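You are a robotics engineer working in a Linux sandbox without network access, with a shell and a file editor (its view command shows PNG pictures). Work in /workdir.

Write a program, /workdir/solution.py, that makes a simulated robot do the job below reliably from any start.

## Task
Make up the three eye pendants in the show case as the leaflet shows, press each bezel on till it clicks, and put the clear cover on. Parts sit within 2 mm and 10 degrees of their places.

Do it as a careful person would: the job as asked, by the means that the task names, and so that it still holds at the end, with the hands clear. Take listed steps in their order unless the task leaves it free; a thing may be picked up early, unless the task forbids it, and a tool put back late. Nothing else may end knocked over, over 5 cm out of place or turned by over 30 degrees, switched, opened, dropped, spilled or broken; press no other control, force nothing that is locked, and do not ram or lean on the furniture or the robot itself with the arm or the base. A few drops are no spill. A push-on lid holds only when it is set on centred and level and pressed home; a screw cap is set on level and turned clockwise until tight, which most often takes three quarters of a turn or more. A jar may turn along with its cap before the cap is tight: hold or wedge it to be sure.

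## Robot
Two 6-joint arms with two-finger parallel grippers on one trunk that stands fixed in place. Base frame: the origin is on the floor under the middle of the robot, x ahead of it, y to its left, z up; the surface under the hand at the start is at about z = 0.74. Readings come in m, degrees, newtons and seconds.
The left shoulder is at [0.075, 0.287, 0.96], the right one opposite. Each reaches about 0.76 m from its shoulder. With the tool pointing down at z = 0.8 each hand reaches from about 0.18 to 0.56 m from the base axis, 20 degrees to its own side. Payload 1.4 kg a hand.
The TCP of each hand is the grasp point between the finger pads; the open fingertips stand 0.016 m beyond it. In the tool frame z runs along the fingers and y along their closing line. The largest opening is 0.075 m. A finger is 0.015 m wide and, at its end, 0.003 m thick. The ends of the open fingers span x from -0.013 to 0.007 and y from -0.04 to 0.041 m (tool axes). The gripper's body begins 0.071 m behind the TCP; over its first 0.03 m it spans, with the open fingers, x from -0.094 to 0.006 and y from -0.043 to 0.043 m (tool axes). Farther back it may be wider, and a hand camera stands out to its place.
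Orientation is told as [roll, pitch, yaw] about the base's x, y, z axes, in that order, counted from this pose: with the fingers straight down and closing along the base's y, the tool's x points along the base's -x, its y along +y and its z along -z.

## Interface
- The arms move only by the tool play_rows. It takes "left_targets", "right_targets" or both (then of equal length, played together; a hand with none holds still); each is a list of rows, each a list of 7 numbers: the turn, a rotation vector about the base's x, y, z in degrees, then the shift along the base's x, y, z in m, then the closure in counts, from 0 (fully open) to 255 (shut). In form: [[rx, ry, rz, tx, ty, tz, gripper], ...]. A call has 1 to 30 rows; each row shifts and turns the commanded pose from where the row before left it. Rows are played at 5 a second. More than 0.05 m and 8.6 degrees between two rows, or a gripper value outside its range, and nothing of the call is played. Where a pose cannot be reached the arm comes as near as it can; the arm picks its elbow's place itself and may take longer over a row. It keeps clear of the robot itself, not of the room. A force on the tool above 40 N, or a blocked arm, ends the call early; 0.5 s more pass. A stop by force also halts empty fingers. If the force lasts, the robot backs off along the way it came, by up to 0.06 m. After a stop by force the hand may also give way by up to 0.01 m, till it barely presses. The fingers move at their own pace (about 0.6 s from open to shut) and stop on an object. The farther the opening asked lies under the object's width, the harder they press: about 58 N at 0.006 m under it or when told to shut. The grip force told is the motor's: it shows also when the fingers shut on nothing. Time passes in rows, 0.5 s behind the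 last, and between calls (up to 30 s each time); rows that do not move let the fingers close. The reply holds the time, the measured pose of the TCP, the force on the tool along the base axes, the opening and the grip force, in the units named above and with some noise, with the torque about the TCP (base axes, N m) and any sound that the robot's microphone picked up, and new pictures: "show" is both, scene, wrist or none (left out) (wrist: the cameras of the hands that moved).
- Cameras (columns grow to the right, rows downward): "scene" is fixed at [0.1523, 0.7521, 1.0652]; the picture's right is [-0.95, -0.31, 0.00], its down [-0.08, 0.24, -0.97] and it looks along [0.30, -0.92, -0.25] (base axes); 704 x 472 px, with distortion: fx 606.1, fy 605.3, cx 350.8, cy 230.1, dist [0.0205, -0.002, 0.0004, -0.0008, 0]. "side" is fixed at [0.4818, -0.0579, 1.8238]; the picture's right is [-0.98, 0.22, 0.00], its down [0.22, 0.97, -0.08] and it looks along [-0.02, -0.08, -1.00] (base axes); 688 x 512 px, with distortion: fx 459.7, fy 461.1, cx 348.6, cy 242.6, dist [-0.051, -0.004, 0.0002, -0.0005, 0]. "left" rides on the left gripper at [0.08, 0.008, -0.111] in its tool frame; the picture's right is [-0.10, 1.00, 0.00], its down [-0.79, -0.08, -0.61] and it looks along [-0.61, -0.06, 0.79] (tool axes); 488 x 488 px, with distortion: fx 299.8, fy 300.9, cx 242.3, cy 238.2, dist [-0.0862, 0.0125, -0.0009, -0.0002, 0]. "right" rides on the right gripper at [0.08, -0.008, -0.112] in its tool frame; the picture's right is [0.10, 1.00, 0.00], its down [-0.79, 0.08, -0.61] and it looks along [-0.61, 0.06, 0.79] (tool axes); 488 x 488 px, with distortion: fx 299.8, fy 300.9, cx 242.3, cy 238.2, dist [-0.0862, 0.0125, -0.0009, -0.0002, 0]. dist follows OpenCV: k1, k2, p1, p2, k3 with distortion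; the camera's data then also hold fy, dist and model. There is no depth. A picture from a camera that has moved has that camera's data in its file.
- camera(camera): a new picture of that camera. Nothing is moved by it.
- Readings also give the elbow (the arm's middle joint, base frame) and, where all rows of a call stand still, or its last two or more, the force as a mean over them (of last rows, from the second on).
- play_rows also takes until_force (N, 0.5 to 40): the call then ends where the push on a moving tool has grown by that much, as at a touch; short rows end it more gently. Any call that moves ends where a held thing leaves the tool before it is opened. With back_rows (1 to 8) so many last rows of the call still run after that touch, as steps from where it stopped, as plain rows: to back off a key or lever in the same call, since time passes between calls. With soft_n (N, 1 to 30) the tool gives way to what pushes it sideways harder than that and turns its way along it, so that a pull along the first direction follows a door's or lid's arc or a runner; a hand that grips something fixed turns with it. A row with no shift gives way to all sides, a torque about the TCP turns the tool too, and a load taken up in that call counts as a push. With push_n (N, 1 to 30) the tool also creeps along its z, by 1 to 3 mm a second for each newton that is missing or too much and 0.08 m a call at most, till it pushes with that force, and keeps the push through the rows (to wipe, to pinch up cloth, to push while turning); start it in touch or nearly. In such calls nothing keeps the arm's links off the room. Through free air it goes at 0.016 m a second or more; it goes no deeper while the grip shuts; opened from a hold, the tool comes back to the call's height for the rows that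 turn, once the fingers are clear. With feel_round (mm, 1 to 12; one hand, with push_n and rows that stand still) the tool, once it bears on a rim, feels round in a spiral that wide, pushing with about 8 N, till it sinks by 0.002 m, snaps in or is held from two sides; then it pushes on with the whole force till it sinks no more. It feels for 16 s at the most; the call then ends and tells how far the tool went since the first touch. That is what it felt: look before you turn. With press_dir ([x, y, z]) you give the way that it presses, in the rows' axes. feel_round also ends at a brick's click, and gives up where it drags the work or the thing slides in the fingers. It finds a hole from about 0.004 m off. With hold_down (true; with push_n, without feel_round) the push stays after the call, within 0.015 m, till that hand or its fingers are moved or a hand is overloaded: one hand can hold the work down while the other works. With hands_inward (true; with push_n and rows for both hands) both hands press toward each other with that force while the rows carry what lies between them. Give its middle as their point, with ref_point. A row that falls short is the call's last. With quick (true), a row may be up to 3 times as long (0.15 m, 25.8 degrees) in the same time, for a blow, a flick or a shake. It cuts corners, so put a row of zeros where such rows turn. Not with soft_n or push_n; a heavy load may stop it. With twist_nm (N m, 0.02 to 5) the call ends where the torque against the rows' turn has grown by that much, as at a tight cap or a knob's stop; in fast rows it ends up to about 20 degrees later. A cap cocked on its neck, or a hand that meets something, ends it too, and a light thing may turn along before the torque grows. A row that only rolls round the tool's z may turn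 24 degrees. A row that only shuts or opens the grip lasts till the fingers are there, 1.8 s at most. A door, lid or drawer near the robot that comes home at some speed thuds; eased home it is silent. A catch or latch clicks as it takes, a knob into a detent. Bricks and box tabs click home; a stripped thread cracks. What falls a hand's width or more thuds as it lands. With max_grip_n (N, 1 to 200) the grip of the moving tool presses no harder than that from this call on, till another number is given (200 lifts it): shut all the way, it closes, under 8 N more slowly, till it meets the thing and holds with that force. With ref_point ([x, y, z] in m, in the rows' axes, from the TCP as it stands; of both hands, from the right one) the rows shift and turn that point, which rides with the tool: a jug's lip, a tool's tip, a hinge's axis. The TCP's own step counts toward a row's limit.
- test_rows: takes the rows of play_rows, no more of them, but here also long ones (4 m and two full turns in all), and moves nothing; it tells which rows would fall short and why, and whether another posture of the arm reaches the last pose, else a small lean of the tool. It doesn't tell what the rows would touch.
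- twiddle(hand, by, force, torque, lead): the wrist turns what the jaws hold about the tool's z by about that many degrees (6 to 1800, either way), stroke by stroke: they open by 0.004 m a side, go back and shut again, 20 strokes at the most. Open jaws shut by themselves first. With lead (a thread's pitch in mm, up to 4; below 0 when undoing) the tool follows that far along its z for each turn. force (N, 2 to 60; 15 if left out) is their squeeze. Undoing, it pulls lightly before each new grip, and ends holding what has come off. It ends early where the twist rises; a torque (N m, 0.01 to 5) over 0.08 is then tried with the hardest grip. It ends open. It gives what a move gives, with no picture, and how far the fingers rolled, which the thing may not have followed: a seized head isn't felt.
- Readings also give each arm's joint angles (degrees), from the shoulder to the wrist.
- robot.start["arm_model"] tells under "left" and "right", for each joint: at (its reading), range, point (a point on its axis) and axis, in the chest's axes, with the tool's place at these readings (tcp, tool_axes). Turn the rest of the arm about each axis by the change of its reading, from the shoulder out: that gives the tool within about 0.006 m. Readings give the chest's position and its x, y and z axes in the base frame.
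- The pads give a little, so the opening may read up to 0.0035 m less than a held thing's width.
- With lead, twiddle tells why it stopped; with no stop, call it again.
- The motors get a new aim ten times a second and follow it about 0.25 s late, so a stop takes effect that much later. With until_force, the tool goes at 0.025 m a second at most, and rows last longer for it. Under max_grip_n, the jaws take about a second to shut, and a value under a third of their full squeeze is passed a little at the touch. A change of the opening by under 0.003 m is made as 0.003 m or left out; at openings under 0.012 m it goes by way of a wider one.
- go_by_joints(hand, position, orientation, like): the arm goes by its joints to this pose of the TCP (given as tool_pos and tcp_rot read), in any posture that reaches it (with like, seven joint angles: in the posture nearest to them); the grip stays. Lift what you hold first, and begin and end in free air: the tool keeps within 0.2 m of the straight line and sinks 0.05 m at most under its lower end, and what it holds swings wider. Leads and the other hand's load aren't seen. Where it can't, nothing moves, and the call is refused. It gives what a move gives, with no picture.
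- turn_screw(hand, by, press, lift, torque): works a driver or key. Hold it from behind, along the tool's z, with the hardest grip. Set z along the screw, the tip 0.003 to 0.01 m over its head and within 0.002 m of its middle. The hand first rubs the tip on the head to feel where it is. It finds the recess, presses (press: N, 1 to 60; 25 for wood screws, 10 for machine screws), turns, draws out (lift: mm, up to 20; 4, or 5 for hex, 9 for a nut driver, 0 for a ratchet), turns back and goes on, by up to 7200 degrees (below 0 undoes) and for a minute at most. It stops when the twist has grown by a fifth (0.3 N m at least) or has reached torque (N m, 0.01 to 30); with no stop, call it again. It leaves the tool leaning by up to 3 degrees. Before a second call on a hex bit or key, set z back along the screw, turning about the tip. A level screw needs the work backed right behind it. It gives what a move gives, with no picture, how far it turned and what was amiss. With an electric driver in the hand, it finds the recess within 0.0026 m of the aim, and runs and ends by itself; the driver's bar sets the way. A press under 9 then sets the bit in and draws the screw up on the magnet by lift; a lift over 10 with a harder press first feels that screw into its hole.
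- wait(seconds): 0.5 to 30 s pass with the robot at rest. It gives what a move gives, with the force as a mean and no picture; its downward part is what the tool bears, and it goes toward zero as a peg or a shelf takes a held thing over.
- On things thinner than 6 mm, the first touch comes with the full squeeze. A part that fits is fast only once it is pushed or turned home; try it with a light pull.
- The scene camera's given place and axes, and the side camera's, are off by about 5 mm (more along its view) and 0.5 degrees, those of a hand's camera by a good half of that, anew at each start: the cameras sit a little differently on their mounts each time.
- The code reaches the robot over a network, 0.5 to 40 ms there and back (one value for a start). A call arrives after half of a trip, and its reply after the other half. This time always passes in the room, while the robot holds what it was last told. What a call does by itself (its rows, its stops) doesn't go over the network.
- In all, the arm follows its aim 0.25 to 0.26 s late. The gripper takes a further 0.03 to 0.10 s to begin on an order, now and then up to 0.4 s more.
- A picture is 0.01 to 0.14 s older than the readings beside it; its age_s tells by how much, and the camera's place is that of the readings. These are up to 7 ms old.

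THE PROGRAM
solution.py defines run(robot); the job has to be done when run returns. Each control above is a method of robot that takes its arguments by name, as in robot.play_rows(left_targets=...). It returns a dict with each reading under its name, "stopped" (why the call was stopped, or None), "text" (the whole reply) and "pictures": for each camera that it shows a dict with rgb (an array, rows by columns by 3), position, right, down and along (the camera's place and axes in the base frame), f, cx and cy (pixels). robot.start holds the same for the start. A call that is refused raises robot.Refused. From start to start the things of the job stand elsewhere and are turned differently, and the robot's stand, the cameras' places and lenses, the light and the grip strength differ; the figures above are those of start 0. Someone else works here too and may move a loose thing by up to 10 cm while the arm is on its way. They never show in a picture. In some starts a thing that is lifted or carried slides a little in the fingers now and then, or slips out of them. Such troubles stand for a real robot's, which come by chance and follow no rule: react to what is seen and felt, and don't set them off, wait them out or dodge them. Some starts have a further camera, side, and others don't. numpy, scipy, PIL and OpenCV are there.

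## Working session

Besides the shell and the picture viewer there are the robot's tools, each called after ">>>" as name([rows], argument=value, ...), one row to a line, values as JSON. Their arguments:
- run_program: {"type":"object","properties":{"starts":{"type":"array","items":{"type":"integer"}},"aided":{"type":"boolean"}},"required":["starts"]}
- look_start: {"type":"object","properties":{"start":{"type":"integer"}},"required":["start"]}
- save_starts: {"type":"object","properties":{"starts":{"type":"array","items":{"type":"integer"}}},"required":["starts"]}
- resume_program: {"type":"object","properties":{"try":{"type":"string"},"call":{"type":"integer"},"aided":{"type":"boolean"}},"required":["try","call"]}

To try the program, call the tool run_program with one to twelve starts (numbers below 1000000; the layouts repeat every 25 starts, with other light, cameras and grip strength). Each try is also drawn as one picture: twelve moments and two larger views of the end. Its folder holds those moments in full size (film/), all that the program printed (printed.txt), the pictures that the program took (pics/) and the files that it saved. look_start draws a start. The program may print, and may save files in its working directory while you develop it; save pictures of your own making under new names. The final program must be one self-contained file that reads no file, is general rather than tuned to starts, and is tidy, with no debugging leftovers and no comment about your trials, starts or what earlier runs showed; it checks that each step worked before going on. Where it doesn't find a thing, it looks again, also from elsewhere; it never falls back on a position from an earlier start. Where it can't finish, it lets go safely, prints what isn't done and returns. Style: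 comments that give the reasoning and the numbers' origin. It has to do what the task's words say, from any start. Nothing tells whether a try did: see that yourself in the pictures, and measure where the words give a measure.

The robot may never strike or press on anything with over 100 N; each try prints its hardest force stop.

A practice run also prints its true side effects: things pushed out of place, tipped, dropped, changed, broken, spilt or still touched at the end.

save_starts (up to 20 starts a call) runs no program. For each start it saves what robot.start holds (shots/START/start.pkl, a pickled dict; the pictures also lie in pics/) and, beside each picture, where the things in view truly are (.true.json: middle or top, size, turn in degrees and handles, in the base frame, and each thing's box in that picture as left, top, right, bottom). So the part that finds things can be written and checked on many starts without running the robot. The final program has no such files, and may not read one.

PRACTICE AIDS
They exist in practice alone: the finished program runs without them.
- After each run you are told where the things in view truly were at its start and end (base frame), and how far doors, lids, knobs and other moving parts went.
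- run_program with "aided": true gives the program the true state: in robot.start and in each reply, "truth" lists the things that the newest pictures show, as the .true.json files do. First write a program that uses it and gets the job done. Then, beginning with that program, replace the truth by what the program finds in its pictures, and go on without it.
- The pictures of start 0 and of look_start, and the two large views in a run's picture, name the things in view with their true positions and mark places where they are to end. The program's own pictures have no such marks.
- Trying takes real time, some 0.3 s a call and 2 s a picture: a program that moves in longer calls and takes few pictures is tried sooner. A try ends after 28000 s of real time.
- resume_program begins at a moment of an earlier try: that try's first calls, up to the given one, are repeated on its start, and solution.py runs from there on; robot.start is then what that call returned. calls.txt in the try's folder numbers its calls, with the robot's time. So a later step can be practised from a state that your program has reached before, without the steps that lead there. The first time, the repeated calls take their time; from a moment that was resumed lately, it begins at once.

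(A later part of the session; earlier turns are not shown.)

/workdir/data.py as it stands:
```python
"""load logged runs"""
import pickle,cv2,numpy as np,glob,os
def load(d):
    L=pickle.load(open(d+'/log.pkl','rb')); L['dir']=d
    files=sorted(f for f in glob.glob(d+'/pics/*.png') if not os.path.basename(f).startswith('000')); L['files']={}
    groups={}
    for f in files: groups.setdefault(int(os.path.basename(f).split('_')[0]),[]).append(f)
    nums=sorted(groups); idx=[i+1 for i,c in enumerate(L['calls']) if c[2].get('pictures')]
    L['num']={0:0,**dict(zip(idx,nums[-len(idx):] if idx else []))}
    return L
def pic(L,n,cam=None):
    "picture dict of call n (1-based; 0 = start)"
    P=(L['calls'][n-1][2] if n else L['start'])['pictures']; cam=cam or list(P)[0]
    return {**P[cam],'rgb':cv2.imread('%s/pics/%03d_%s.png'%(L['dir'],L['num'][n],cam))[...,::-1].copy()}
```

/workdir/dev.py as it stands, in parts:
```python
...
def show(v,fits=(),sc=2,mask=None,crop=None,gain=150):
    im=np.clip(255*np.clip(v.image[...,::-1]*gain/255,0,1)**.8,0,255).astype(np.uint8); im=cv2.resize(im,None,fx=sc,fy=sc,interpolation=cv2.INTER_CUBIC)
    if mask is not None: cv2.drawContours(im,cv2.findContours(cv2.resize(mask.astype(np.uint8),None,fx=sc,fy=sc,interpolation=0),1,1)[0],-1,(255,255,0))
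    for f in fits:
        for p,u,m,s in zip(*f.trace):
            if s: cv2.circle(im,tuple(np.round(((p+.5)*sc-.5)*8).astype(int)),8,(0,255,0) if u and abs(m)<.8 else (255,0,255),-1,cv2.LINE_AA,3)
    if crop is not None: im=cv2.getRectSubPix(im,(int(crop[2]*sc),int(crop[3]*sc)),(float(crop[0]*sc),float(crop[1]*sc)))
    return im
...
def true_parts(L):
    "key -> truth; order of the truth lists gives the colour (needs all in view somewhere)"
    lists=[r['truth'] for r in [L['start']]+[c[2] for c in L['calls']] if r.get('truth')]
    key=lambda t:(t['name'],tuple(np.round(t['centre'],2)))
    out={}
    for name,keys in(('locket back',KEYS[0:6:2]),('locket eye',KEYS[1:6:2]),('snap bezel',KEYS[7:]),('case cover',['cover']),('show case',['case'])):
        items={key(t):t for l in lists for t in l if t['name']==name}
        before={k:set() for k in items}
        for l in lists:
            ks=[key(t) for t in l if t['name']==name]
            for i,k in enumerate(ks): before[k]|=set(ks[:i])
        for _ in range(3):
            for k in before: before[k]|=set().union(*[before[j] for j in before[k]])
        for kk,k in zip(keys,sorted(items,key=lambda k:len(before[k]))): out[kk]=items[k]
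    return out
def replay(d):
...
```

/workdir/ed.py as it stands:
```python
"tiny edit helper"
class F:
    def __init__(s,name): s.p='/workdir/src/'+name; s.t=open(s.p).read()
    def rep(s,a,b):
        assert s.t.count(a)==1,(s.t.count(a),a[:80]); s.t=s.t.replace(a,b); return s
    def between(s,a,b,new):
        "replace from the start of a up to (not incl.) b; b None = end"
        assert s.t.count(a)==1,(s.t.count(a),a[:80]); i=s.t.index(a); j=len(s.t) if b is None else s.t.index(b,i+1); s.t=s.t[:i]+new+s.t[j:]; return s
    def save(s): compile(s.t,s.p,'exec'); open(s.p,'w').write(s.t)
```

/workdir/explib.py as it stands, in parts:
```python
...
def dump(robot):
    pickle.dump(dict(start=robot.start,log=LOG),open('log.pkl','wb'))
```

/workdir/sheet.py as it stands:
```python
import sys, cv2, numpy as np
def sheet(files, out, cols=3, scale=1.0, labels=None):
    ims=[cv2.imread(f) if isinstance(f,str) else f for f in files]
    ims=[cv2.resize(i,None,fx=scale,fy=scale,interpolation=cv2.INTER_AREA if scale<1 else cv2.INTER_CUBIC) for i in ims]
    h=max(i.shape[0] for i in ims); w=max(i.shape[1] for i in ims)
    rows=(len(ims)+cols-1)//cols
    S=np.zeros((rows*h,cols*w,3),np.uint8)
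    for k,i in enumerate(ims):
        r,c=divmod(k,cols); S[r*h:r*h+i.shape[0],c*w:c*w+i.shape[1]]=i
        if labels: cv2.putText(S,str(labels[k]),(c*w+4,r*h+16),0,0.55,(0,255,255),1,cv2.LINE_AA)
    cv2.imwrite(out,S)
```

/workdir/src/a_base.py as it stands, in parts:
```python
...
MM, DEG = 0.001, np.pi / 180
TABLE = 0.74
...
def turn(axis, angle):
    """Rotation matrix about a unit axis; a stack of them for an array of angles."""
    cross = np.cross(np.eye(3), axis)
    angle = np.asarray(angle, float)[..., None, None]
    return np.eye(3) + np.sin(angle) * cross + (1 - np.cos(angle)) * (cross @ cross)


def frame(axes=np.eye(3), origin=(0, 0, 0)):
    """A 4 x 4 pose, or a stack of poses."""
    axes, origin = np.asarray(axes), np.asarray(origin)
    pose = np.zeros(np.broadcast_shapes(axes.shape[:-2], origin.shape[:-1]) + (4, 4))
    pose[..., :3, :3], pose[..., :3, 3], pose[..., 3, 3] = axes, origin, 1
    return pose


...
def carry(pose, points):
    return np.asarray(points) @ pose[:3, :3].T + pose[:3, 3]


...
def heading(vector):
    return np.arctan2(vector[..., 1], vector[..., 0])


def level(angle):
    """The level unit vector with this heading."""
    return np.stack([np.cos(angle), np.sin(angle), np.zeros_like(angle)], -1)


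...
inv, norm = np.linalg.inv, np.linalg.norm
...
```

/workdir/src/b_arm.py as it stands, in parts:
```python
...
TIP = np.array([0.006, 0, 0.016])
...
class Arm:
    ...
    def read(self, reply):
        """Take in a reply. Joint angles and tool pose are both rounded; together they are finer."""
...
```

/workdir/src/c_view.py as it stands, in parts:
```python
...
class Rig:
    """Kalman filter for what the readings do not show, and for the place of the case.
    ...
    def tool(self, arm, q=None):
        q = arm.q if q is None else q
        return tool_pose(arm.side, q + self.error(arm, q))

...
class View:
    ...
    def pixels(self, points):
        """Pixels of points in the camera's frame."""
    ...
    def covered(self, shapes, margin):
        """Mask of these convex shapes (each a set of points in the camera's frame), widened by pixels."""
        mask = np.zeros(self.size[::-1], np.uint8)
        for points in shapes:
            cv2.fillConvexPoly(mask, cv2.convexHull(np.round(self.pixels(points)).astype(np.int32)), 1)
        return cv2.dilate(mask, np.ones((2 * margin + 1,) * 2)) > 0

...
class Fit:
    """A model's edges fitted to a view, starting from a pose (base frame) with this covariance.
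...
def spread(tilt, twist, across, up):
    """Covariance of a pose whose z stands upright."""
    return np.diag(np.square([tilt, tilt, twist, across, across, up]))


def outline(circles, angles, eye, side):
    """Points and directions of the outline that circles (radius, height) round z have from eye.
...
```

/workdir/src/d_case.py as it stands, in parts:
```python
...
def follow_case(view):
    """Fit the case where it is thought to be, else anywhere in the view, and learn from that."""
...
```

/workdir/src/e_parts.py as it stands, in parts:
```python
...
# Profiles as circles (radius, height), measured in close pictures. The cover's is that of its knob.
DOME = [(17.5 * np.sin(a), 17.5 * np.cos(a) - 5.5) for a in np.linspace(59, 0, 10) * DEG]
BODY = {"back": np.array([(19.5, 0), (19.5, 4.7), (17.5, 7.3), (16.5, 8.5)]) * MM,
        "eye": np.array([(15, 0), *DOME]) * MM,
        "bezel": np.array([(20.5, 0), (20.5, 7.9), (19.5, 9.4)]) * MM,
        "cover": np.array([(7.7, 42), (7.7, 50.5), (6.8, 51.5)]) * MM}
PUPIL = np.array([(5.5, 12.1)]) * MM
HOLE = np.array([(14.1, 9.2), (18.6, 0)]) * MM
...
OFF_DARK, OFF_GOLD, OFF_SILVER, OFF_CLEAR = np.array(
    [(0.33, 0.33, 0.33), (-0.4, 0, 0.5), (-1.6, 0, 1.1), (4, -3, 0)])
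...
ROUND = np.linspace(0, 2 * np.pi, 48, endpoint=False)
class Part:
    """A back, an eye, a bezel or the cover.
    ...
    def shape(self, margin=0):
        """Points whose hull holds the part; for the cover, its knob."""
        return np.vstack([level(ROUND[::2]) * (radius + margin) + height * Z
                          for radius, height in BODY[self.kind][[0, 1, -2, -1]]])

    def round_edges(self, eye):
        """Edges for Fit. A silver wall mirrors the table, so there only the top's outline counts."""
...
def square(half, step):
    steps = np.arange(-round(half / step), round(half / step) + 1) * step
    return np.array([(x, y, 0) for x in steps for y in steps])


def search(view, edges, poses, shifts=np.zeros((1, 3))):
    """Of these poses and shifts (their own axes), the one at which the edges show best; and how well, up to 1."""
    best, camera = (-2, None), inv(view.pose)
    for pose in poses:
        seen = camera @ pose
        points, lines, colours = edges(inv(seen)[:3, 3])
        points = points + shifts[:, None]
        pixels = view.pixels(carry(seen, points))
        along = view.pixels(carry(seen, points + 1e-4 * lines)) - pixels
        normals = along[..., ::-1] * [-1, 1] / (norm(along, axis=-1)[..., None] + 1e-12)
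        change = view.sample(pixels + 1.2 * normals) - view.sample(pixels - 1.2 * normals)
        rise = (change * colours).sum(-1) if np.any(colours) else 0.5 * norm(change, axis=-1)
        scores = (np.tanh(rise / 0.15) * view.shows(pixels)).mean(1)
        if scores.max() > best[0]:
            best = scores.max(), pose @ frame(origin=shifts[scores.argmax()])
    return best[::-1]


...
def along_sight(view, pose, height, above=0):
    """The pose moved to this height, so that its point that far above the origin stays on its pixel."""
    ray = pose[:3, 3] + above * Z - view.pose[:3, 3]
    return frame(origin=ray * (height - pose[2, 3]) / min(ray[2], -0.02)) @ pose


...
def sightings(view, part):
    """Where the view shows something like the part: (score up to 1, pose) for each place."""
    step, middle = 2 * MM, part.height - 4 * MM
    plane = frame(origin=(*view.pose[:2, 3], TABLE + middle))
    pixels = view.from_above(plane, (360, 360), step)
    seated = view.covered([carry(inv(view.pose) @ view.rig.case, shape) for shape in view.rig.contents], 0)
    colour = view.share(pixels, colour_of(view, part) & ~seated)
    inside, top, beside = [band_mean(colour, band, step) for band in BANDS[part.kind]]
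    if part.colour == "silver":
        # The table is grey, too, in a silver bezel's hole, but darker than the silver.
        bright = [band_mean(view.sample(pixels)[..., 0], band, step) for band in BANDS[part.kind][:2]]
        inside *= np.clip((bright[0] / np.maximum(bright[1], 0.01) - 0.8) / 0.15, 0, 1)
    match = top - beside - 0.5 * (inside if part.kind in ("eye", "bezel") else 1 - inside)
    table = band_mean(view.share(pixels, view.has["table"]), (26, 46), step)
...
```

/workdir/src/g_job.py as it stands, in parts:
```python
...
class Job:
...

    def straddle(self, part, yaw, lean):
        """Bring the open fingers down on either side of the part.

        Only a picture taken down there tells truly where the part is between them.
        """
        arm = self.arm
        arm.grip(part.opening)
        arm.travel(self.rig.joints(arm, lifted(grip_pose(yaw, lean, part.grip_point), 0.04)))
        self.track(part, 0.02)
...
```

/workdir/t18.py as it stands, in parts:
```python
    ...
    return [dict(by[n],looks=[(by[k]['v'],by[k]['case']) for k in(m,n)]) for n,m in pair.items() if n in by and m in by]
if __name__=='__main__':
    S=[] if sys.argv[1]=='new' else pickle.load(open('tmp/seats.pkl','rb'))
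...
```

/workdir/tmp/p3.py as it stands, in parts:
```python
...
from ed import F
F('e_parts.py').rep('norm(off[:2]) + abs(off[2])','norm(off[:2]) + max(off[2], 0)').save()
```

View /workdir/tmp/s.png

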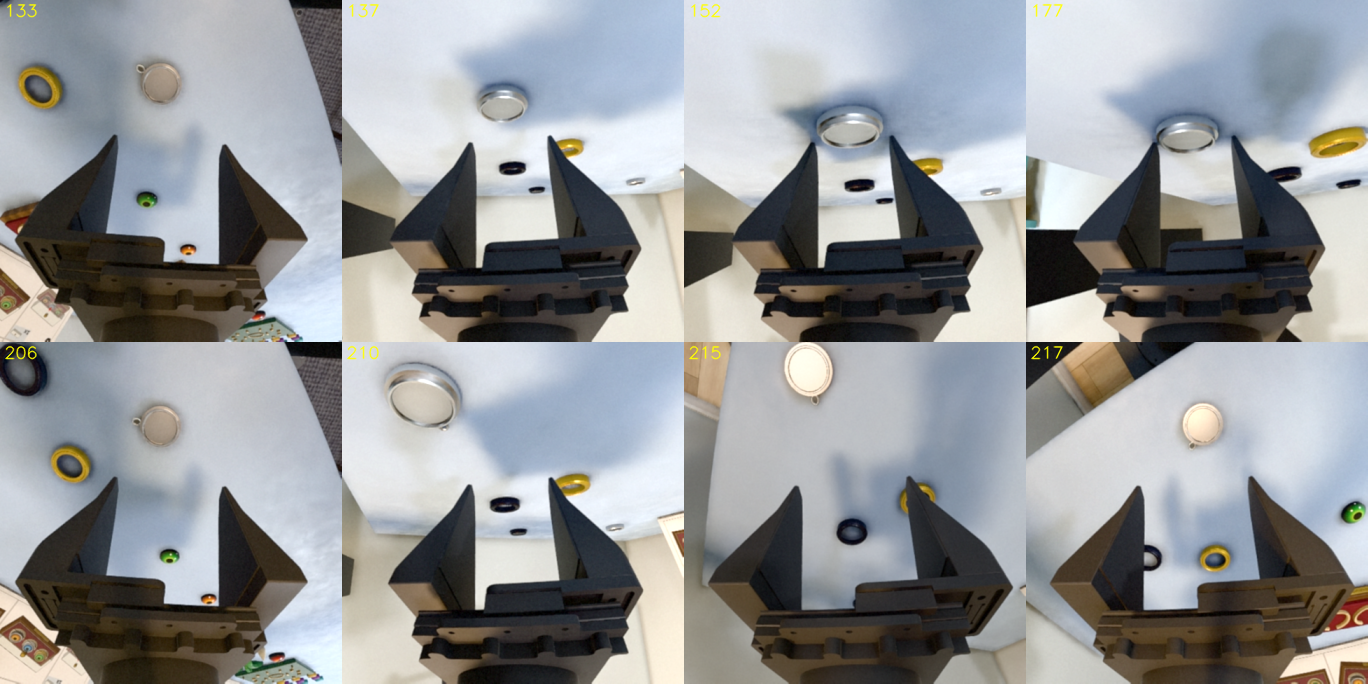

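```bash
cd /workdir; cat > t41.py <<'EOF'
"collect track/held/still/examine views with the pose before the fit -> tmp/tracks.pkl"
from dev import *
import copy
out=[]
for d in sys.argv[1:]:
    L,rig,views=replay(d); N={}; lean=0; perched=False; last={}
    for n,a,k in L['notes']:
        if a[:1]==('  move',): lean=a[4]; perched=bool(a[-1])
        if a[:1]==('   straddle',) and n in N: N[n]['straddle']=a[1:4]
        if a[:1]==('TROUBLE',) and n in N: N[n]['trouble']=a[1]
        if k.get('stage') in('track','held','still','examine'):
            N[n]=dict(k,lean=lean,perched=perched,a=a)
    for v in views:
        if v.n not in N: continue
        k=N[v.n]
        v2=copy.copy(v); v2.rig=copy.copy(rig); v2.rig.state=rig.state.copy(); v2.arm=copy.copy(v.arm); v2.rig.mounts={v2.arm:rig.mounts[v.arm]}; v2.arm.robot=None; v2.arm.true_pose=None; v2.has={}
        v2.image=np.float16(v2.image)
        out.append(dict(k,d=d[5:8]+'_'+d[14:],n=v.n,view=v2,tool=rig.tool(v.arm,v.q)))
pickle.dump(out,open('tmp/tracks.pkl','wb')); print(len(out))
EOF
python t41.py runs/024_start*; python - <<'EOF'
from dev import *
L,rig,V=replay('runs/024_start102')
for v in V:
    if v.n in(206,215,217):
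        t=[t for t in v.truth if t['name']=='locket back']; t=min(t,key=lambda t:t['centre'][0]); b=t['box']; c=v.image[int((b[1]+b[3])/2)-4:int((b[1]+b[3])/2)+4,int((b[0]+b[2])/2)-4:int((b[0]+b[2])/2)+4].mean((0,1))
        print(v.n,c,np.log(c[2]/c[0]),v.image[int((b[1]+b[3])/2),int(b[2])+15])
EOF
```

```text
909Traceback (most recent call last):
  File "<stdin>", line 5, in <module>
KeyError: 'box'
```

```bash
cd /workdir; python - <<'EOF'
from dev import *
L,rig,V=replay('runs/024_start102')
for v in V:
    for n,(x,y) in {206:(228,119),215:(178,40),217:(252,116)}.items():
        if v.n==n:
            c=v.image[y-4:y+4,x-4:x+4].mean((0,1)); print(v.n,c,np.log(c[2]/c[0]),v.image[y,x+50],pic(L,n)['rgb'][y,x],v.has['silver'][y,x],v.has['grey'][y,x])
EOF
cat > t42.py <<'EOF'
"depth search in straddle views"
from dev import *
S=[s for s in pickle.load(open('tmp/tracks.pkl','rb')) if 'straddle' in s and not s['perched'] and s['part']!='cover']
def fit_deep(view,part,pose):
    edges=part.round_edges
    ray=carry(pose,(part.height-4*MM)*Z)-view.pose[:3,3]; ray=ray@pose[:3,:3]/norm(ray)
    shifts=(square(2*MM,MM)[:,None]+np.outer(np.arange(-16,17,2)*MM,ray)).reshape(-1,3)
    pose,sc=search(view,edges,[pose],shifts)
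    return Fit(view,edges,pose,spread(2*DEG,1e-3,6*MM,6*MM),(2.5,1.5,1.5))
R=[]
for s in S:
    v=s['view']; v.image=np.float32(v.image); c,k=s['part'].split(); p=Part(k,c)
    f=fit_deep(v,p,s['pose']); tip=carry(s['tool'],TIP)
    R.append((s['d'],s['n'],s['part'],s['lean'],s['a'][1],s['straddle'][1],f.share,(tip[2]-f.pose[2,3])*1e3,s.get('trouble','')[:15]))
import collections
G=collections.defaultdict(list)
for r in R: G[(r[2] if 'eye' not in r[2] else 'eye',r[3]>26)].append(r[4:8])
for k in sorted(G): a=np.array(G[k]); print(k,len(a),'share',a[:,0].mean().round(2),'above %.1f sd %.1f'%(a[:,1].mean(),a[:,1].std()),'| deep',a[:,2].mean().round(2),'above %.1f sd %.1f'%(a[:,3].mean(),a[:,3].std()))
for r in R:
    if abs(r[5])>3.5 or abs(r[7])>3.5: print(*r[:4],np.round(r[4:8],2),r[8])
EOF
python t42.py
```

```text
206 [0.79 0.74 0.65] -0.19805625 [0.98 1.05 1.13] [134 118 102] True True
215 [1.88 1.73 1.52] -0.20980324 [1.12 1.14 1.13] [241 219 201] True True
217 [1.36 1.2  0.98] -0.32475716 [0.86 0.92 0.96] [175 150 126] False False
('black back', np.False_) 8 share 0.86 above -0.7 sd 0.5 | deep 0.85 above -0.6 sd 0.4
('black back', np.True_) 6 share 0.82 above -1.3 sd 1.5 | deep 0.86 above -0.7 sd 0.9
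('black bezel', np.False_) 7 share 0.75 above 0.9 sd 0.4 | deep 0.76 above 0.9 sd 0.4
('black bezel', np.True_) 4 share 0.7 above 0.7 sd 0.2 | deep 0.69 above 0.6 sd 0.2
('eye', np.False_) 30 share 0.69 above -0.2 sd 2.1 | deep 0.79 above 3.4 sd 1.9
('eye', np.True_) 48 share 0.67 above 0.2 sd 2.5 | deep 0.72 above 3.4 sd 2.2
('gold back', np.False_) 10 share 0.89 above -0.6 sd 0.7 | deep 0.9 above -0.7 sd 0.7
('gold back', np.True_) 11 share 0.84 above 1.8 sd 2.9 | deep 0.95 above -0.7 sd 0.8
('gold bezel', np.False_) 10 share 0.92 above 1.0 sd 0.4 | deep 0.92 above 1.1 sd 0.4
('gold bezel', np.True_) 5 share 0.86 above 0.7 sd 0.3 | deep 0.86 above 0.6 sd 0.2
('silver back', np.False_) 16 share 0.9 above -1.7 sd 1.1 | deep 0.91 above -1.4 sd 1.1
('silver back', np.True_) 10 share 0.8 above 1.2 sd 3.8 | deep 0.82 above 1.3 sd 3.5
('silver bezel', np.False_) 10 share 0.76 above 0.9 sd 0.9 | deep 0.78 above 0.8 sd 0.7
('silver bezel', np.True_) 6 share 0.8 above -0.2 sd 0.3 | deep 0.78 above 0.2 sd 0.4
024_100 160 green eye 25.0 [ 0.72 -1.41  0.79  4.41] 
024_100 231 blue eye 29.999999999999996 [ 0.72 -1.96  0.75  3.74] 
024_100 236 blue eye 29.999999999999996 [ 0.67 -1.26  0.79  3.72] 
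024_100 270 orange eye 25.0 [ 0.65 -1.86  0.76  3.96] 
024_101 99 gold back 29.999999999999996 [ 0.71  5.74  0.98 -1.52] a finger has la
024_101 124 gold back 29.999999999999996 [ 0.73  5.47  0.92 -1.35] a finger has la
024_101 150 gold back 29.999999999999996 [ 0.71  6.36  1.   -1.32] a finger has la
024_101 282 green eye 25.0 [ 0.78 -1.97  0.85  3.66] 
024_101 290 green eye 25.0 [0.69 3.31 0.76 3.67] 
024_101 298 green eye 25.0 [0.76 3.29 0.81 3.57] 
024_102 69 gold back 35.0 [ 0.54  4.03  0.98 -0.81] 
024_102 152 silver back 35.0 [0.77 4.73 0.85 3.54] a finger has la
024_102 177 silver back 35.0 [0.73 6.43 0.75 6.89] a finger has la
024_103 195 green eye 20.0 [ 0.6  -0.81  0.74  4.73] 
024_103 222 blue eye 25.0 [0.68 0.17 0.74 3.92] 
024_103 227 blue eye 25.0 [ 0.71 -0.49  0.82  4.76] 
024_103 256 orange eye 29.999999999999996 [ 0.65 -0.94  0.74  4.32] 
024_104 248 green eye 29.999999999999996 [ 0.78 11.57  0.78 11.25] a finger has la
024_104 263 green eye 29.999999999999996 [0.71 3.77 0.71 4.16] 
024_104 271 green eye 29.999999999999996 [0.71 3.63 0.68 4.29] 
024_104 296 blue eye 29.999999999999996 [ 0.51 -0.52  0.71  4.74] 
024_104 301 blue eye 29.999999999999996 [ 0.68 -1.59  0.75  4.84] 
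024_104 321 blue eye 29.999999999999996 [ 0.58 -1.49  0.75  4.65] 
024_104 326 blue eye 29.999999999999996 [ 0.68 -1.37  0.78  4.25] 
024_104 360 orange eye 29.999999999999996 [ 0.68 -1.7   0.82  3.79] 
024_104 366 orange eye 29.999999999999996 [ 0.56 -0.94  0.81  5.16] 
024_106 173 green eye 20.0 [ 0.6  -2.02  0.74  4.67] 
024_106 209 blue eye 40.0 [ 0.71 -0.22  0.72  3.59] 
024_106 214 blue eye 40.0 [ 0.62 -0.83  0.78  3.58] 
024_106 254 orange eye 5.0 [ 0.53 -3.84  0.79  2.69] 
024_106 278 orange eye 29.999999999999996 [0.69 3.74 0.72 4.19] 
024_106 286 orange eye 29.999999999999996 [0.71 3.55 0.74 3.86] 
024_107 275 orange eye 14.999999999999998 [ 0.57 -1.74  0.71  3.96] 
024_108 255 blue eye 20.0 [ 0.74 -2.27  0.69  3.63] 
024_111 282 blue eye 40.0 [0.65 0.91 0.64 4.32] 
024_111 288 blue eye 40.0 [0.68 1.6  0.72 5.54] 
024_111 293 blue eye 40.0 [ 0.71 -0.38  0.69  4.05] 
024_111 315 blue eye 45.0 [0.71 5.38 0.72 8.71] a finger has la
024_113 167 green eye 25.0 [0.72 4.16 0.76 3.87] 
024_113 175 green eye 25.0 [0.82 3.92 0.82 4.28] 
024_113 220 blue eye 20.0 [0.54 2.41 0.75 5.7 ] 
024_113 245 orange eye 40.0 [ 0.68 -0.61  0.78  3.99] 
024_113 250 orange eye 40.0 [ 0.62 -0.57  0.76  3.69] 
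024_113 270 orange eye 25.0 [ 0.64 -1.75  0.82  5.07] 
024_113 276 orange eye 25.0 [ 0.65 -1.74  0.81  5.55] 
024_114 152 silver back 35.0 [0.79 5.38 0.77 5.02] a finger has la
024_114 178 silver back 29.999999999999996 [0.79 6.73 0.79 6.61] a finger has la
024_114 291 green eye 25.0 [ 0.74 -1.47  0.76  4.32] 
024_114 296 green eye 25.0 [ 0.67 -0.08  0.86  5.2 ] 
024_114 323 blue eye 29.999999999999996 [ 0.72 -1.97  0.81  4.09] 
024_114 328 blue eye 29.999999999999996 [ 0.75 -1.3   0.82  4.56] 
```

```bash
cd /workdir; cat > t43.py <<'EOF'
"python t43.py d:n ... : zoom on tracked views with the model placed at the fingertips' height"
from dev import *
S={(s['d'],s['n']):s for s in pickle.load(open('tmp/tracks.pkl','rb'))}
ims=[]
for key in sys.argv[1:]:
    d,n=key.split(':'); s=S['024_'+d,int(n)]; v=s['view']; v.image=np.float32(v.image); c,k=(s['part'].split() if s['part']!='cover' else('gold','cover')); p=Part(k,c)
    pose=s['pose']
    if 'straddle' in s: pose=along_sight(v,pose,carry(s['tool'],TIP)[2],p.height-4*MM)
    f=Fit(v,p.round_edges,pose,spread(1e-3,1e-3,3*MM,.1*MM),(2,1.5)); c=v.pixels(carry(f.seen,5*MM*Z))
    g=150/max(1,np.percentile(v.image,99)/1.5)
    ims.append(show(v,[f],3,crop=(*c,110,90),gain=g))
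sheet(ims,'tmp/s.png',4,1,sys.argv[1:])
EOF
python t43.py 102:152 102:177 114:152 114:178 100:160 100:236 104:366 113:276 106:254 103:195 111:288 113:220
```

```text
(no output)
```

View /workdir/tmp/s.png

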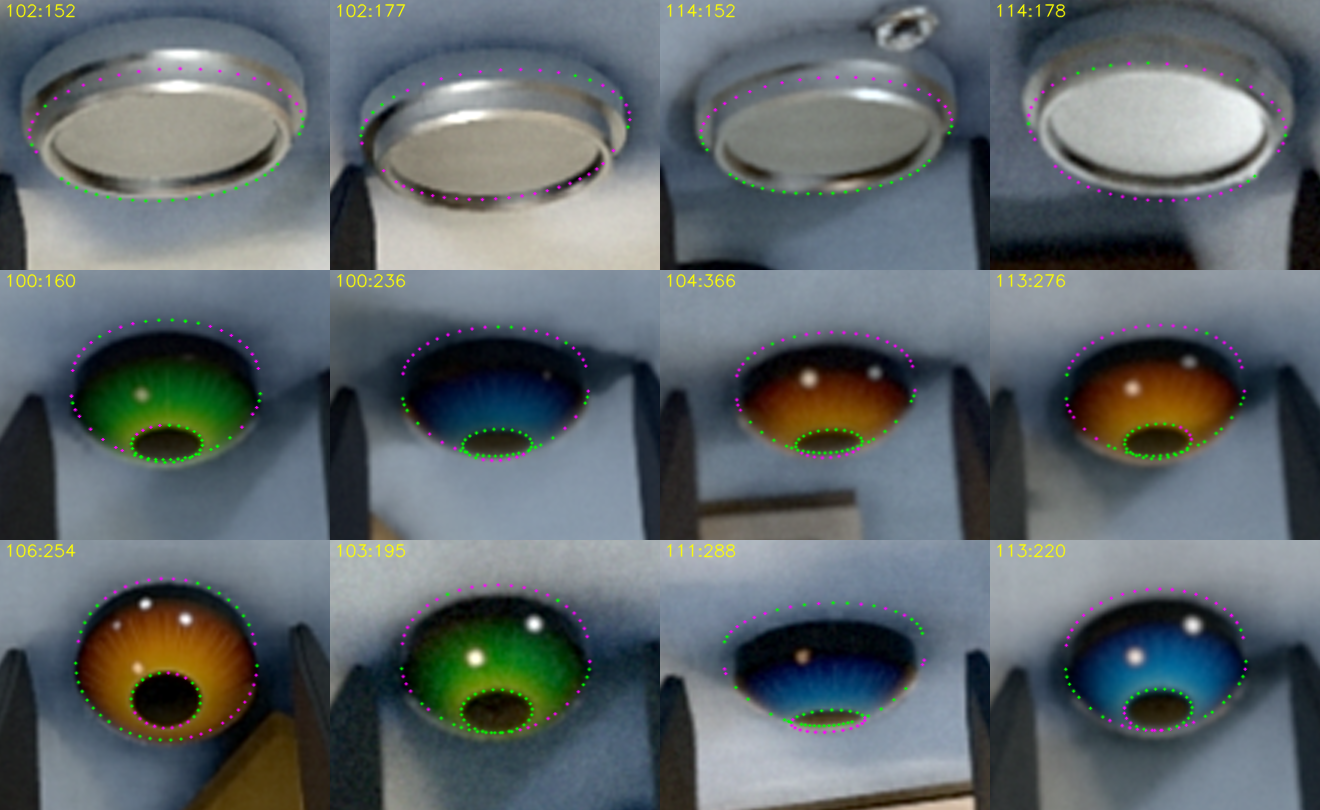

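```bash
cd /workdir; cat > t44.py <<'EOF'
"in-hand samples with the true pose in the camera (from the case in the hover view) -> tmp/held.pkl"
from dev import *
import copy
NAME={'back':'locket back','eye':'locket eye','bezel':'snap bezel','cover':'case cover'}
out=[]
for d in sys.argv[1:]:
    L,rig,views=replay(d); N={}; C={}
    for n,a,k in L['notes']:
        if a[:1]==('  move',): lean=a[4]
        if k.get('stage')=='still': N[n]=dict(k,lean=lean)
        if 'contents' in k: C[n]=k['contents']
    for v in views:
        if v.n not in N or N[v.n]['part']=='cover': continue
        k=N[v.n]; c,kind=k['part'].split(); p=Part(kind,c)
        w=copy.copy(v); w.rig=copy.copy(rig); w.rig.state=rig.state.copy(); w.rig.doubt=np.diag(np.r_[Rig.SPREAD*.1,Rig.SPREAD*.1,.002,.002,.01]**2)
        w.rig.contents=C[v.n]; w.arm=copy.copy(v.arm); w.rig.mounts={w.arm:rig.mounts[v.arm]}; w.arm.true_pose=None; w.arm.robot=None
        seen=inv(w.pose)@k['pose']; hand=w.hand.copy(); tool=inv(w.pose)@w.rig.tool(w.arm,w.q)
        w.hand=hand|w.covered([carry(seen,p.shape(9*MM if kind=='back' else 0))],2)
        f=follow_case(w); w.hand=hand
        cs=[t for t in v.truth if t['name']=='show case']; ts=[t for t in v.truth if t['name']==NAME[kind]]
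        if not f or not cs or not ts: continue
        T=frame(turn(Z,cs[0]['yaw']*DEG),(*cs[0]['centre'][:2],TABLE)); cam=T@inv(f.seen)
        t=min(ts,key=lambda t:norm(np.array(t['centre'])-carry(cam,seen[:3,3])))
        true=np.array(t['centre'])-(kind=='back')*4.5*MM*level(t['yaw']*DEG+np.pi/2)-{'back':4.3,'eye':6,'bezel':4.7}[kind]*MM*Z
        w.has={}; w.image=np.float16(w.image)
        out.append(dict(d=d[5:8]+'_'+d[14:],n=v.n,part=k['part'],lean=k['lean'],view=w,cam=cam,seen=seen,true=true,tilt=t['tilt'],tool=tool))
pickle.dump(out,open('tmp/held.pkl','wb'))
import collections
G=collections.defaultdict(list)
for s in out:
    yaw=heading((s['cam']@s['tool'])[:3,1])-np.pi/2
    e=turn(Z,-yaw)@(s['true']-(s['cam']@s['seen'])[:3,3])*1e3
    G[(s['part'] if 'eye' not in s['part'] else 'eye',bool(s['lean']>26))].append(np.r_[e,s['tilt']])
for k in sorted(G): a=np.array(G[k]); print(k,len(a),'true-est',a.mean(0).round(1),'sd',a.std(0).round(1))
EOF
python t44.py runs/024_start* runs/023_start*
```

```text
('black back', False) 7 true-est [-0.6  0.3 -0.5  0.9] sd [0.7 0.5 0.4 0.6]
('black back', True) 8 true-est [-0.4 -0.1 -0.7  0.8] sd [0.9 0.6 0.5 0.4]
('black bezel', False) 8 true-est [-0.1  0.2 -0.3  0.9] sd [0.7 0.7 0.5 0.3]
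('black bezel', True) 5 true-est [-1.8 -0.   0.2  0.8] sd [2.1 0.4 0.8 0.7]
('eye', False) 26 true-est [ 0.3  0.2 -0.4  0.4] sd [1.  0.5 0.6 0.5]
('eye', True) 17 true-est [ 1.   0.3 -0.9  0.5] sd [2.5 0.5 0.7 0.6]
('gold back', False) 10 true-est [-1.  -0.  -0.5  0.5] sd [0.6 0.7 0.4 0.7]
('gold back', True) 6 true-est [-1.1 -0.4 -0.7  0.7] sd [0.5 0.3 0.3 0.5]
('gold bezel', False) 9 true-est [ 0.1  0.4 -0.6  0.7] sd [0.7 0.7 0.9 0.5]
('gold bezel', True) 6 true-est [ 0.  -0.4 -0.3  1. ] sd [0.4 0.5 0.1 0.6]
('silver back', False) 10 true-est [-0.7 -0.2 -0.6  0.8] sd [0.4 0.7 0.5 0.4]
('silver back', True) 8 true-est [-1.2 -0.  -0.7  0.5] sd [1.2 0.4 0.5 0.5]
('silver bezel', False) 9 true-est [-0.1  0.1 -0.4  0.8] sd [0.9 0.6 0.6 0.4]
('silver bezel', True) 6 true-est [ 1.4  0.5 -1.   1. ] sd [1.9 0.5 1.6 1.8]
```

```bash
cd /workdir; cat > t45.py <<'EOF'
"calibrate outline models on held samples at their true pose"
from dev import *
from scipy.optimize import minimize
H=pickle.load(open('tmp/held.pkl','rb'))
def prep(sel):
    out=[]
    for s in H:
        if not sel(s['part']) or s['tilt']>2: continue
        v=s['view']; v.image=np.float32(v.image); c,k=s['part'].split()
        pose=v.pose@inv(s['cam'])@frame(origin=s['true']); out.append((v,Part(k,c),pose,s))
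    return out
def across(v,pose,half,step):
    ray=pose[:3,3]-v.pose[:3,3]; ray=ray@pose[:3,:3]/norm(ray); a=np.cross(ray,Z); a/=norm(a); b=np.cross(a,ray)
    return square(half,step)@np.array([a,b,ray]),b
def total(S,edges):
    sc=[];up=[]
    for v,p,pose,s in S:
        sh,b=across(v,pose,2*MM,.4*MM); q,x=search(v,lambda eye:edges(p,eye),[pose],sh); sc.append(x); up.append((inv(pose)@q)[:3,3]@b)
    return np.mean(sc),np.mean(up)*1e3,np.std(up)*1e3
def descend(S,make,x,steps,rounds=3,w=.03):
    x=np.array(x,float); f=lambda x:(lambda r:r[0]-w*r[1]**2)(total(S,make(x))); best=f(x)
    for r in range(rounds):
        for k in range(len(x)):
            for sg in(1,-1):
                while True:
                    y=x.copy(); y[k]+=sg*steps[k]/(1+(r>0)); g=f(y)
                    if g>best+1e-4: x,best=y,g
                    else: break
    print(x,np.round(total(S,make(x)),3)); return x
if __name__=='__main__':
    S=prep(lambda n:'eye' in n); print(len(S),np.round(total(S,lambda p,eye:p.round_edges(eye)),3))
    def make(x):
        rb,zb,zc,zt,rp,zp,rb2=x; h=zt-zc; R=(rb**2+h*h)/(2*h); a=np.linspace(np.arcsin(min(1,rb/R)),0,10)
        body=np.array([(rb2,zb),*zip(R*np.sin(a),R*np.cos(a)-R+zt)])*MM; pup=np.array([(rp,zp)])*MM
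        def e(p,eye):
            parts=[outline(body,ROUND,eye,1),outline(pup,ROUND[::2],eye,1)]; pts,ln=[np.vstack(c) for c in zip(*parts)]
            return pts,ln,np.tile(OFF_DARK,(len(pts),1))
        return e
    descend(S,make,[15,0,3.5,12,5.5,12.1,15],[.4]*7)
EOF
time python t45.py
```

```text
43 [0.65 0.25 0.48]
[14.4  0.4  5.1 12.4  5.5 11.7 14. ] [ 0.76 -0.05  0.51]
real	0m9.368s
user	0m9.392s
sys	0m0.156s
```

```bash
cd /workdir; cat > t46.py <<'EOF'
from t45 import *
for col in('gold','black','gold black'):
    S=prep(lambda n:'back' in n and n.split()[0] in col); print(col,'back',len(S),np.round(total(S,lambda p,eye:p.round_edges(eye)),3))
    def make(x):
        body=np.array([(x[0],x[1]),(x[2],x[3]),(x[4],7.3),(x[5],x[6])])*MM
        return lambda p,eye:(*outline(body,ROUND,eye,1),np.tile(p.off,(48,1)))
    descend(S,make,[19.5,0,19.5,4.7,17.5,16.5,8.5],[.4]*7)
    S=prep(lambda n:'bezel' in n and n.split()[0] in col); print(col,'bezel',len(S),np.round(total(S,lambda p,eye:p.round_edges(eye)),3))
    def make(x):
        body=np.array([(x[0],x[1]),(x[2],x[3]),(x[4],x[5])])*MM; hole=np.array([(x[6],x[7]),(x[8],0)])*MM
        def e(p,eye):
            parts=[outline(body,ROUND,eye,1),outline(hole,ROUND[::2],eye,-1)]; pts,ln=[np.vstack(c) for c in zip(*parts)]
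            return pts,ln,np.outer(np.r_[np.ones(48),-np.ones(24)],p.off)
        return e
    descend(S,make,[20.5,0,20.5,7.9,19.5,9.4,14.1,9.2,18.6],[.4]*9)
EOF
time python t46.py; cat > t47.py <<'EOF'
from t45 import *
S=prep(lambda n:sys.argv[1] in n); S.sort(key=lambda s:-s[3]['lean']); ims=[]; lab=[]
for v,p,pose,s in S[:8]+S[-4:]:
    sh,b=across(v,pose,1*MM,.4*MM); q,x=search(v,p.round_edges,[pose],sh)
    f=Fit(v,p.round_edges,q,spread(1e-3,1e-3,.1*MM,.1*MM),(1.5,)); c=v.pixels(carry(f.seen,5*MM*Z))
    ims.append(show(v,[f],3,crop=(*c,110,90),gain=150/max(1,np.percentile(v.image,99)/1.5))); lab.append('%s %d %.2f'%(s['d'],s['lean'],f.share))
sheet(ims,'tmp/s.png',4,1,lab)
EOF
python t47.py "silver bezel"
```

```text
gold back 16 [0.54 1.02 0.28]
[18.5  0.2 17.7  4.3 16.7 16.7  9.5] [0.6  0.12 0.34]
gold bezel 15 [0.59 0.19 0.32]
[20.1  0.  19.1  7.9 18.7  9.8 13.9  8.6 19.2] [0.63 0.11 0.27]
black back 15 [0.71 0.72 0.44]
[18.7  0.  17.7  4.7 16.7 16.5  9.3] [0.77 0.05 0.48]
black bezel 13 [0.59 0.28 0.55]
[20.1  0.2 19.3  7.9 18.7  9.8 14.5  8.8 18.6] [0.65 0.18 0.54]
gold black back 31 [0.62 0.88 0.4 ]
[18.7  0.  17.7  4.7 16.7 16.7  9.3] [0.68 0.17 0.43]
gold black bezel 28 [0.59 0.23 0.45]
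[20.1  0.  19.1  7.9 18.9  9.6 14.3  9.  18.8] [0.63 0.14 0.37]
real	0m21.767s
user	0m21.829s
sys	0m0.132s
```

View /workdir/tmp/s.png

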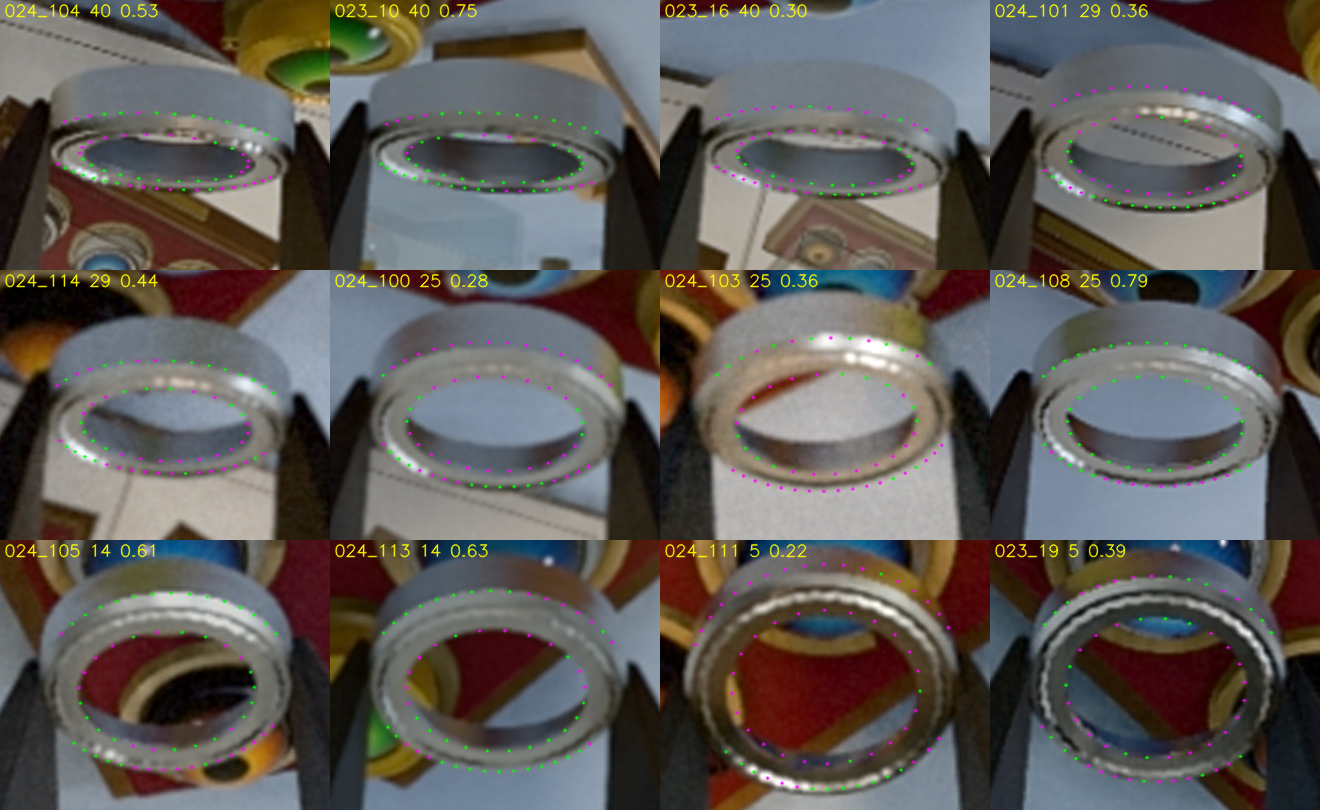

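```bash
cd /workdir; python t41.py runs/024_start* runs/023_start*; cat > t48.py <<'EOF'
"calibrate on straddle views, part at the fingertips' height"
from t45 import *
T=pickle.load(open('tmp/tracks.pkl','rb'))
def prep2(sel):
    out=[]
    for s in T:
        if 'straddle' not in s or s['perched'] or s['part']=='cover' or not sel(s['part']) or abs(s['straddle'][1])>8: continue
        v=s['view']; v.image=np.float32(v.image); c,k=s['part'].split(); p=Part(k,c)
        out.append((v,p,along_sight(v,s['pose'],carry(s['tool'],TIP)[2],p.height-4*MM),s))
    return out
if __name__=='__main__':
    S=prep2(lambda n:'eye' in n)[::2]; print(len(S),np.round(total(S,lambda p,eye:p.round_edges(eye)),3))
    def make(x):
        rb,zb,zc,zt,rp,zp,rb2=x; h=zt-zc; R=(rb**2+h*h)/(2*h); a=np.linspace(np.arcsin(min(1,rb/R)),0,10)
        body=np.array([(rb2,zb),*zip(R*np.sin(a),R*np.cos(a)-R+zt)])*MM; pup=np.array([(rp,zp)])*MM
        def e(p,eye):
            parts=[outline(body,ROUND,eye,1),outline(pup,ROUND[::2],eye,1)]; pts,ln=[np.vstack(c) for c in zip(*parts)]
            return pts,ln,np.tile(OFF_DARK,(len(pts),1))
        return e
    descend(S,make,[14.4,.4,5.1,12.4,5.5,11.7,14],[.3,.3,.3,.3,.2,0.001,.3],w=0)
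    descend(S,make,[15,1.5,3.5,12,5.5,11.7,15],[.3,.3,.3,.3,.2,0.001,.3],w=0)
EOF
python t48.py
```

```text
bash:  9065 Killed                     python t41.py runs/024_start* runs/023_start*
Traceback (most recent call last):
  File "/workdir/t48.py", line 3, in <module>
    T=pickle.load(open('tmp/tracks.pkl','rb'))
EOFError: Ran out of input
```

```bash
cd /workdir; free -g | head -2; python - <<'EOF'
t=open('t41.py').read()
t=t.replace("        k=N[v.n]\n","        k=N[v.n]\n        if not('straddle' in k or 'trouble' in k or k['stage']=='held'): continue\n")
t=t.replace("v2.image=np.float16(v2.image)","v2.image=np.float16(v2.image); v2.truth=None")
open('t41.py','w').write(t)
EOF
python t41.py runs/024_start* runs/023_start*; python t48.py
```

```text
               total        used        free      shared  buff/cache   available
Mem:               3           0           1           0           1           3
470
47 [ 0.78 -0.17  0.32]
[14.85  1.15  4.65 11.95  5.1  11.7  14.3 ] [ 0.88 -0.14  0.27]
[15.    1.35  4.4  11.85  5.1  11.7  14.55] [ 0.88 -0.13  0.29]
```

```bash
cd /workdir; cat > tmp/p4.py <<'EOF'
import sys; sys.path.insert(0,'/workdir')
from ed import F
e=F('e_parts.py')
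e.rep('''DOME = [(17.5 * np.sin(a), 17.5 * np.cos(a) - 5.5) for a in np.linspace(59, 0, 10) * DEG]''','''DOME = [(18.75 * np.sin(a), 18.75 * np.cos(a) - 6.85) for a in np.linspace(53.1, 0, 10) * DEG]''')
e.rep('''np.array([(15, 0), *DOME])''','''np.array([(14.5, 1.3), *DOME])''')
e.rep('''PUPIL = np.array([(5.5, 12.1)]) * MM''','''PUPIL = np.array([(5.2, 11.7)]) * MM''')
e.rep('''        rise = (change * colours).sum(-1) if np.any(colours) else 0.5 * norm(change, axis=-1)
''','''        rise = np.where(colours.any(-1), (change * colours).sum(-1), 0.5 * norm(change, axis=-1))
''')
e.save()
EOF
python tmp/p4.py; cat > t49.py <<'EOF'
"silver models on straddle views"
from t48 import *
def deep(view,part,edges,pose):
    ray=carry(pose,(part.height-4*MM)*Z)-view.pose[:3,3]; ray=ray@pose[:3,:3]/norm(ray)
    pose,_=search(view,edges,[pose],square(9*MM,1.2*MM))
    sh,b=across(view,pose,1.6*MM,.8*MM)
    pose,sc=search(view,edges,[pose],(sh[:,None]+np.outer(np.arange(-15,16,2.5)*MM,ray)).reshape(-1,3))
    return Fit(view,edges,pose,spread(DEG,1e-3,4*MM,4*MM),(2.5,1.5,1.5))
NONE=np.zeros(3)
def model(*lines):
    def e(eye):
        parts=[]
        for circles,at,side,colour,half in lines:
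            p,l=outline(circles,at,eye,side); far=(level(at)@eye<0.2*norm(eye[:2])); keep={'all':far|True,'far':far,'near':~far}[half]
            parts.append((p[keep],l[keep],np.tile(colour,(keep.sum(),1))))
        return [np.vstack(c) for c in zip(*parts)]
    return e
B=BODY['back']; Z_=BODY['bezel']; REC=np.array([(15.3,8.5),(15.3,6.5)])*MM
M={'back':{'cur':model((B[1:],ROUND,1,OFF_SILVER,'all')),
 'any':model((B,ROUND,1,NONE,'all')),
 'cur+rec':model((B[1:],ROUND,1,OFF_SILVER,'all'),(REC,ROUND,1*-1,NONE,'all')),
 'far+rec':model((B[1:],ROUND,1,OFF_SILVER,'far'),(REC,ROUND,-1,NONE,'all')),
 'far+anynear+rec':model((B[1:],ROUND,1,OFF_SILVER,'far'),(B,ROUND,1,NONE,'near'),(REC,ROUND,-1,NONE,'all')),
 'any+rec':model((B,ROUND,1,NONE,'all'),(REC,ROUND,-1,NONE,'all')),
 'far+recS':model((B[1:],ROUND,1,OFF_SILVER,'far'),(REC,ROUND,-1,-OFF_DARK,'far'),(B[3:],ROUND,1,OFF_SILVER,'near')),
 'top':model((B[3:],ROUND,1,OFF_SILVER,'all')),
 'top+rec':model((B[3:],ROUND,1,OFF_SILVER,'all'),(REC,ROUND,-1,NONE,'all')),
 'top+any':model((B[3:],ROUND,1,OFF_SILVER,'all'),(B,ROUND,1,NONE,'all')),
 },
 'bezel':{'cur':model((Z_[1:],ROUND,1,OFF_SILVER,'all'),(HOLE[:1],ROUND[::2],-1,-OFF_SILVER,'all')),
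 'any':model((Z_,ROUND,1,NONE,'all'),(HOLE[:1],ROUND[::2],-1,NONE,'all')),
 'cur+any':model((Z_[1:],ROUND,1,OFF_SILVER,'all'),(HOLE[:1],ROUND,-1,-OFF_SILVER,'all'),(Z_,ROUND,1,NONE,'near')),
 }}
if __name__=='__main__':
  for kind in M:
    S=prep2(lambda n:n=='silver '+kind)
    for name,e in M[kind].items():
        R=[]
        for v,p,pose,s in S:
            f=deep(v,p,e,s['pose']); R.append((s['lean']>26,f.share,(carry(s['tool'],TIP)[2]-f.pose[2,3])*1e3))
        R=np.array(R); print(kind,name.ljust(16),*['| n%d share %.2f min %.2f above %.1f sd %.1f max %.1f'%(m.sum(),R[m,1].mean(),R[m,1].min(),R[m,2].mean(),R[m,2].std(),np.abs(R[m,2]).max()) for m in(R[:,0]==0,R[:,0]==1)])
  for kind in('eye','gold back','black back','gold bezel','black bezel'):
    R=[]
    for v,p,pose,s in prep2(lambda n:kind in n):
        f=deep(v,p,p.round_edges,s['pose']); R.append((s['lean']>26,f.share,(carry(s['tool'],TIP)[2]-f.pose[2,3])*1e3))
    R=np.array(R); print(kind.ljust(21),*['| n%d share %.2f min %.2f above %.1f sd %.1f max %.1f'%(m.sum(),R[m,1].mean(),R[m,1].min(),R[m,2].mean(),R[m,2].std(),np.abs(R[m,2]).max()) for m in(R[:,0]==0,R[:,0]==1)])
EOF
python t49.py
```

```text
back cur              | n20 share 0.90 min 0.65 above -1.6 sd 1.0 max 2.5 | n16 share 0.84 min 0.67 above 0.2 sd 3.2 max 6.8
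back any              | n20 share 0.81 min 0.62 above 3.7 sd 4.6 max 10.8 | n16 share 0.77 min 0.65 above 1.7 sd 2.6 max 6.3
back cur+rec          | n20 share 0.73 min 0.65 above -1.1 sd 1.3 max 4.3 | n16 share 0.61 min 0.48 above 0.7 sd 2.9 max 6.6
back far+rec          | n20 share 0.64 min 0.55 above -5.7 sd 2.1 max 9.8 | n16 share 0.56 min 0.44 above -2.2 sd 2.1 max 6.7
back far+anynear+rec  | n20 share 0.65 min 0.49 above -3.8 sd 2.4 max 8.1 | n16 share 0.56 min 0.44 above -0.7 sd 4.4 max 13.9
back any+rec          | n20 share 0.71 min 0.54 above -3.4 sd 1.9 max 8.4 | n16 share 0.68 min 0.53 above 1.5 sd 4.6 max 15.1
back far+recS         | n20 share 0.64 min 0.33 above -1.2 sd 2.1 max 6.9 | n16 share 0.60 min 0.41 above 0.1 sd 1.5 max 3.5
back top              | n20 share 0.75 min 0.56 above -3.4 sd 6.0 max 15.6 | n16 share 0.78 min 0.62 above -1.1 sd 3.0 max 4.9
back top+rec          | n20 share 0.62 min 0.47 above -6.4 sd 2.8 max 12.2 | n16 share 0.60 min 0.47 above -1.7 sd 2.7 max 4.4
back top+any          | n20 share 0.72 min 0.59 above -1.5 sd 5.2 max 12.7 | n16 share 0.69 min 0.56 above 1.0 sd 4.1 max 7.2
bezel cur              | n11 share 0.80 min 0.62 above 0.7 sd 0.7 max 1.9 | n9 share 0.77 min 0.69 above 0.6 sd 0.7 max 2.0
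bezel any              | n11 share 0.83 min 0.68 above 0.6 sd 0.7 max 2.1 | n9 share 0.86 min 0.76 above 0.4 sd 0.6 max 1.6
bezel cur+any          | n11 share 0.84 min 0.69 above 0.3 sd 0.6 max 1.6 | n9 share 0.81 min 0.77 above 0.5 sd 0.5 max 1.5
eye                   | n39 share 0.89 min 0.78 above -1.1 sd 0.8 max 3.3 | n54 share 0.92 min 0.64 above 0.2 sd 1.0 max 6.2
gold back             | n16 share 0.88 min 0.79 above -0.9 sd 0.8 max 2.1 | n13 share 0.92 min 0.65 above -1.1 sd 0.7 max 2.2
black back            | n10 share 0.85 min 0.73 above -0.8 sd 0.5 max 1.4 | n9 share 0.90 min 0.73 above -0.5 sd 0.9 max 2.3
gold bezel            | n13 share 0.92 min 0.89 above 1.0 sd 0.4 max 1.7 | n6 share 0.87 min 0.69 above 0.6 sd 0.3 max 1.2
black bezel           | n8 share 0.76 min 0.62 above 0.9 sd 0.4 max 1.8 | n6 share 0.70 min 0.61 above 0.6 sd 0.2 max 0.9
```

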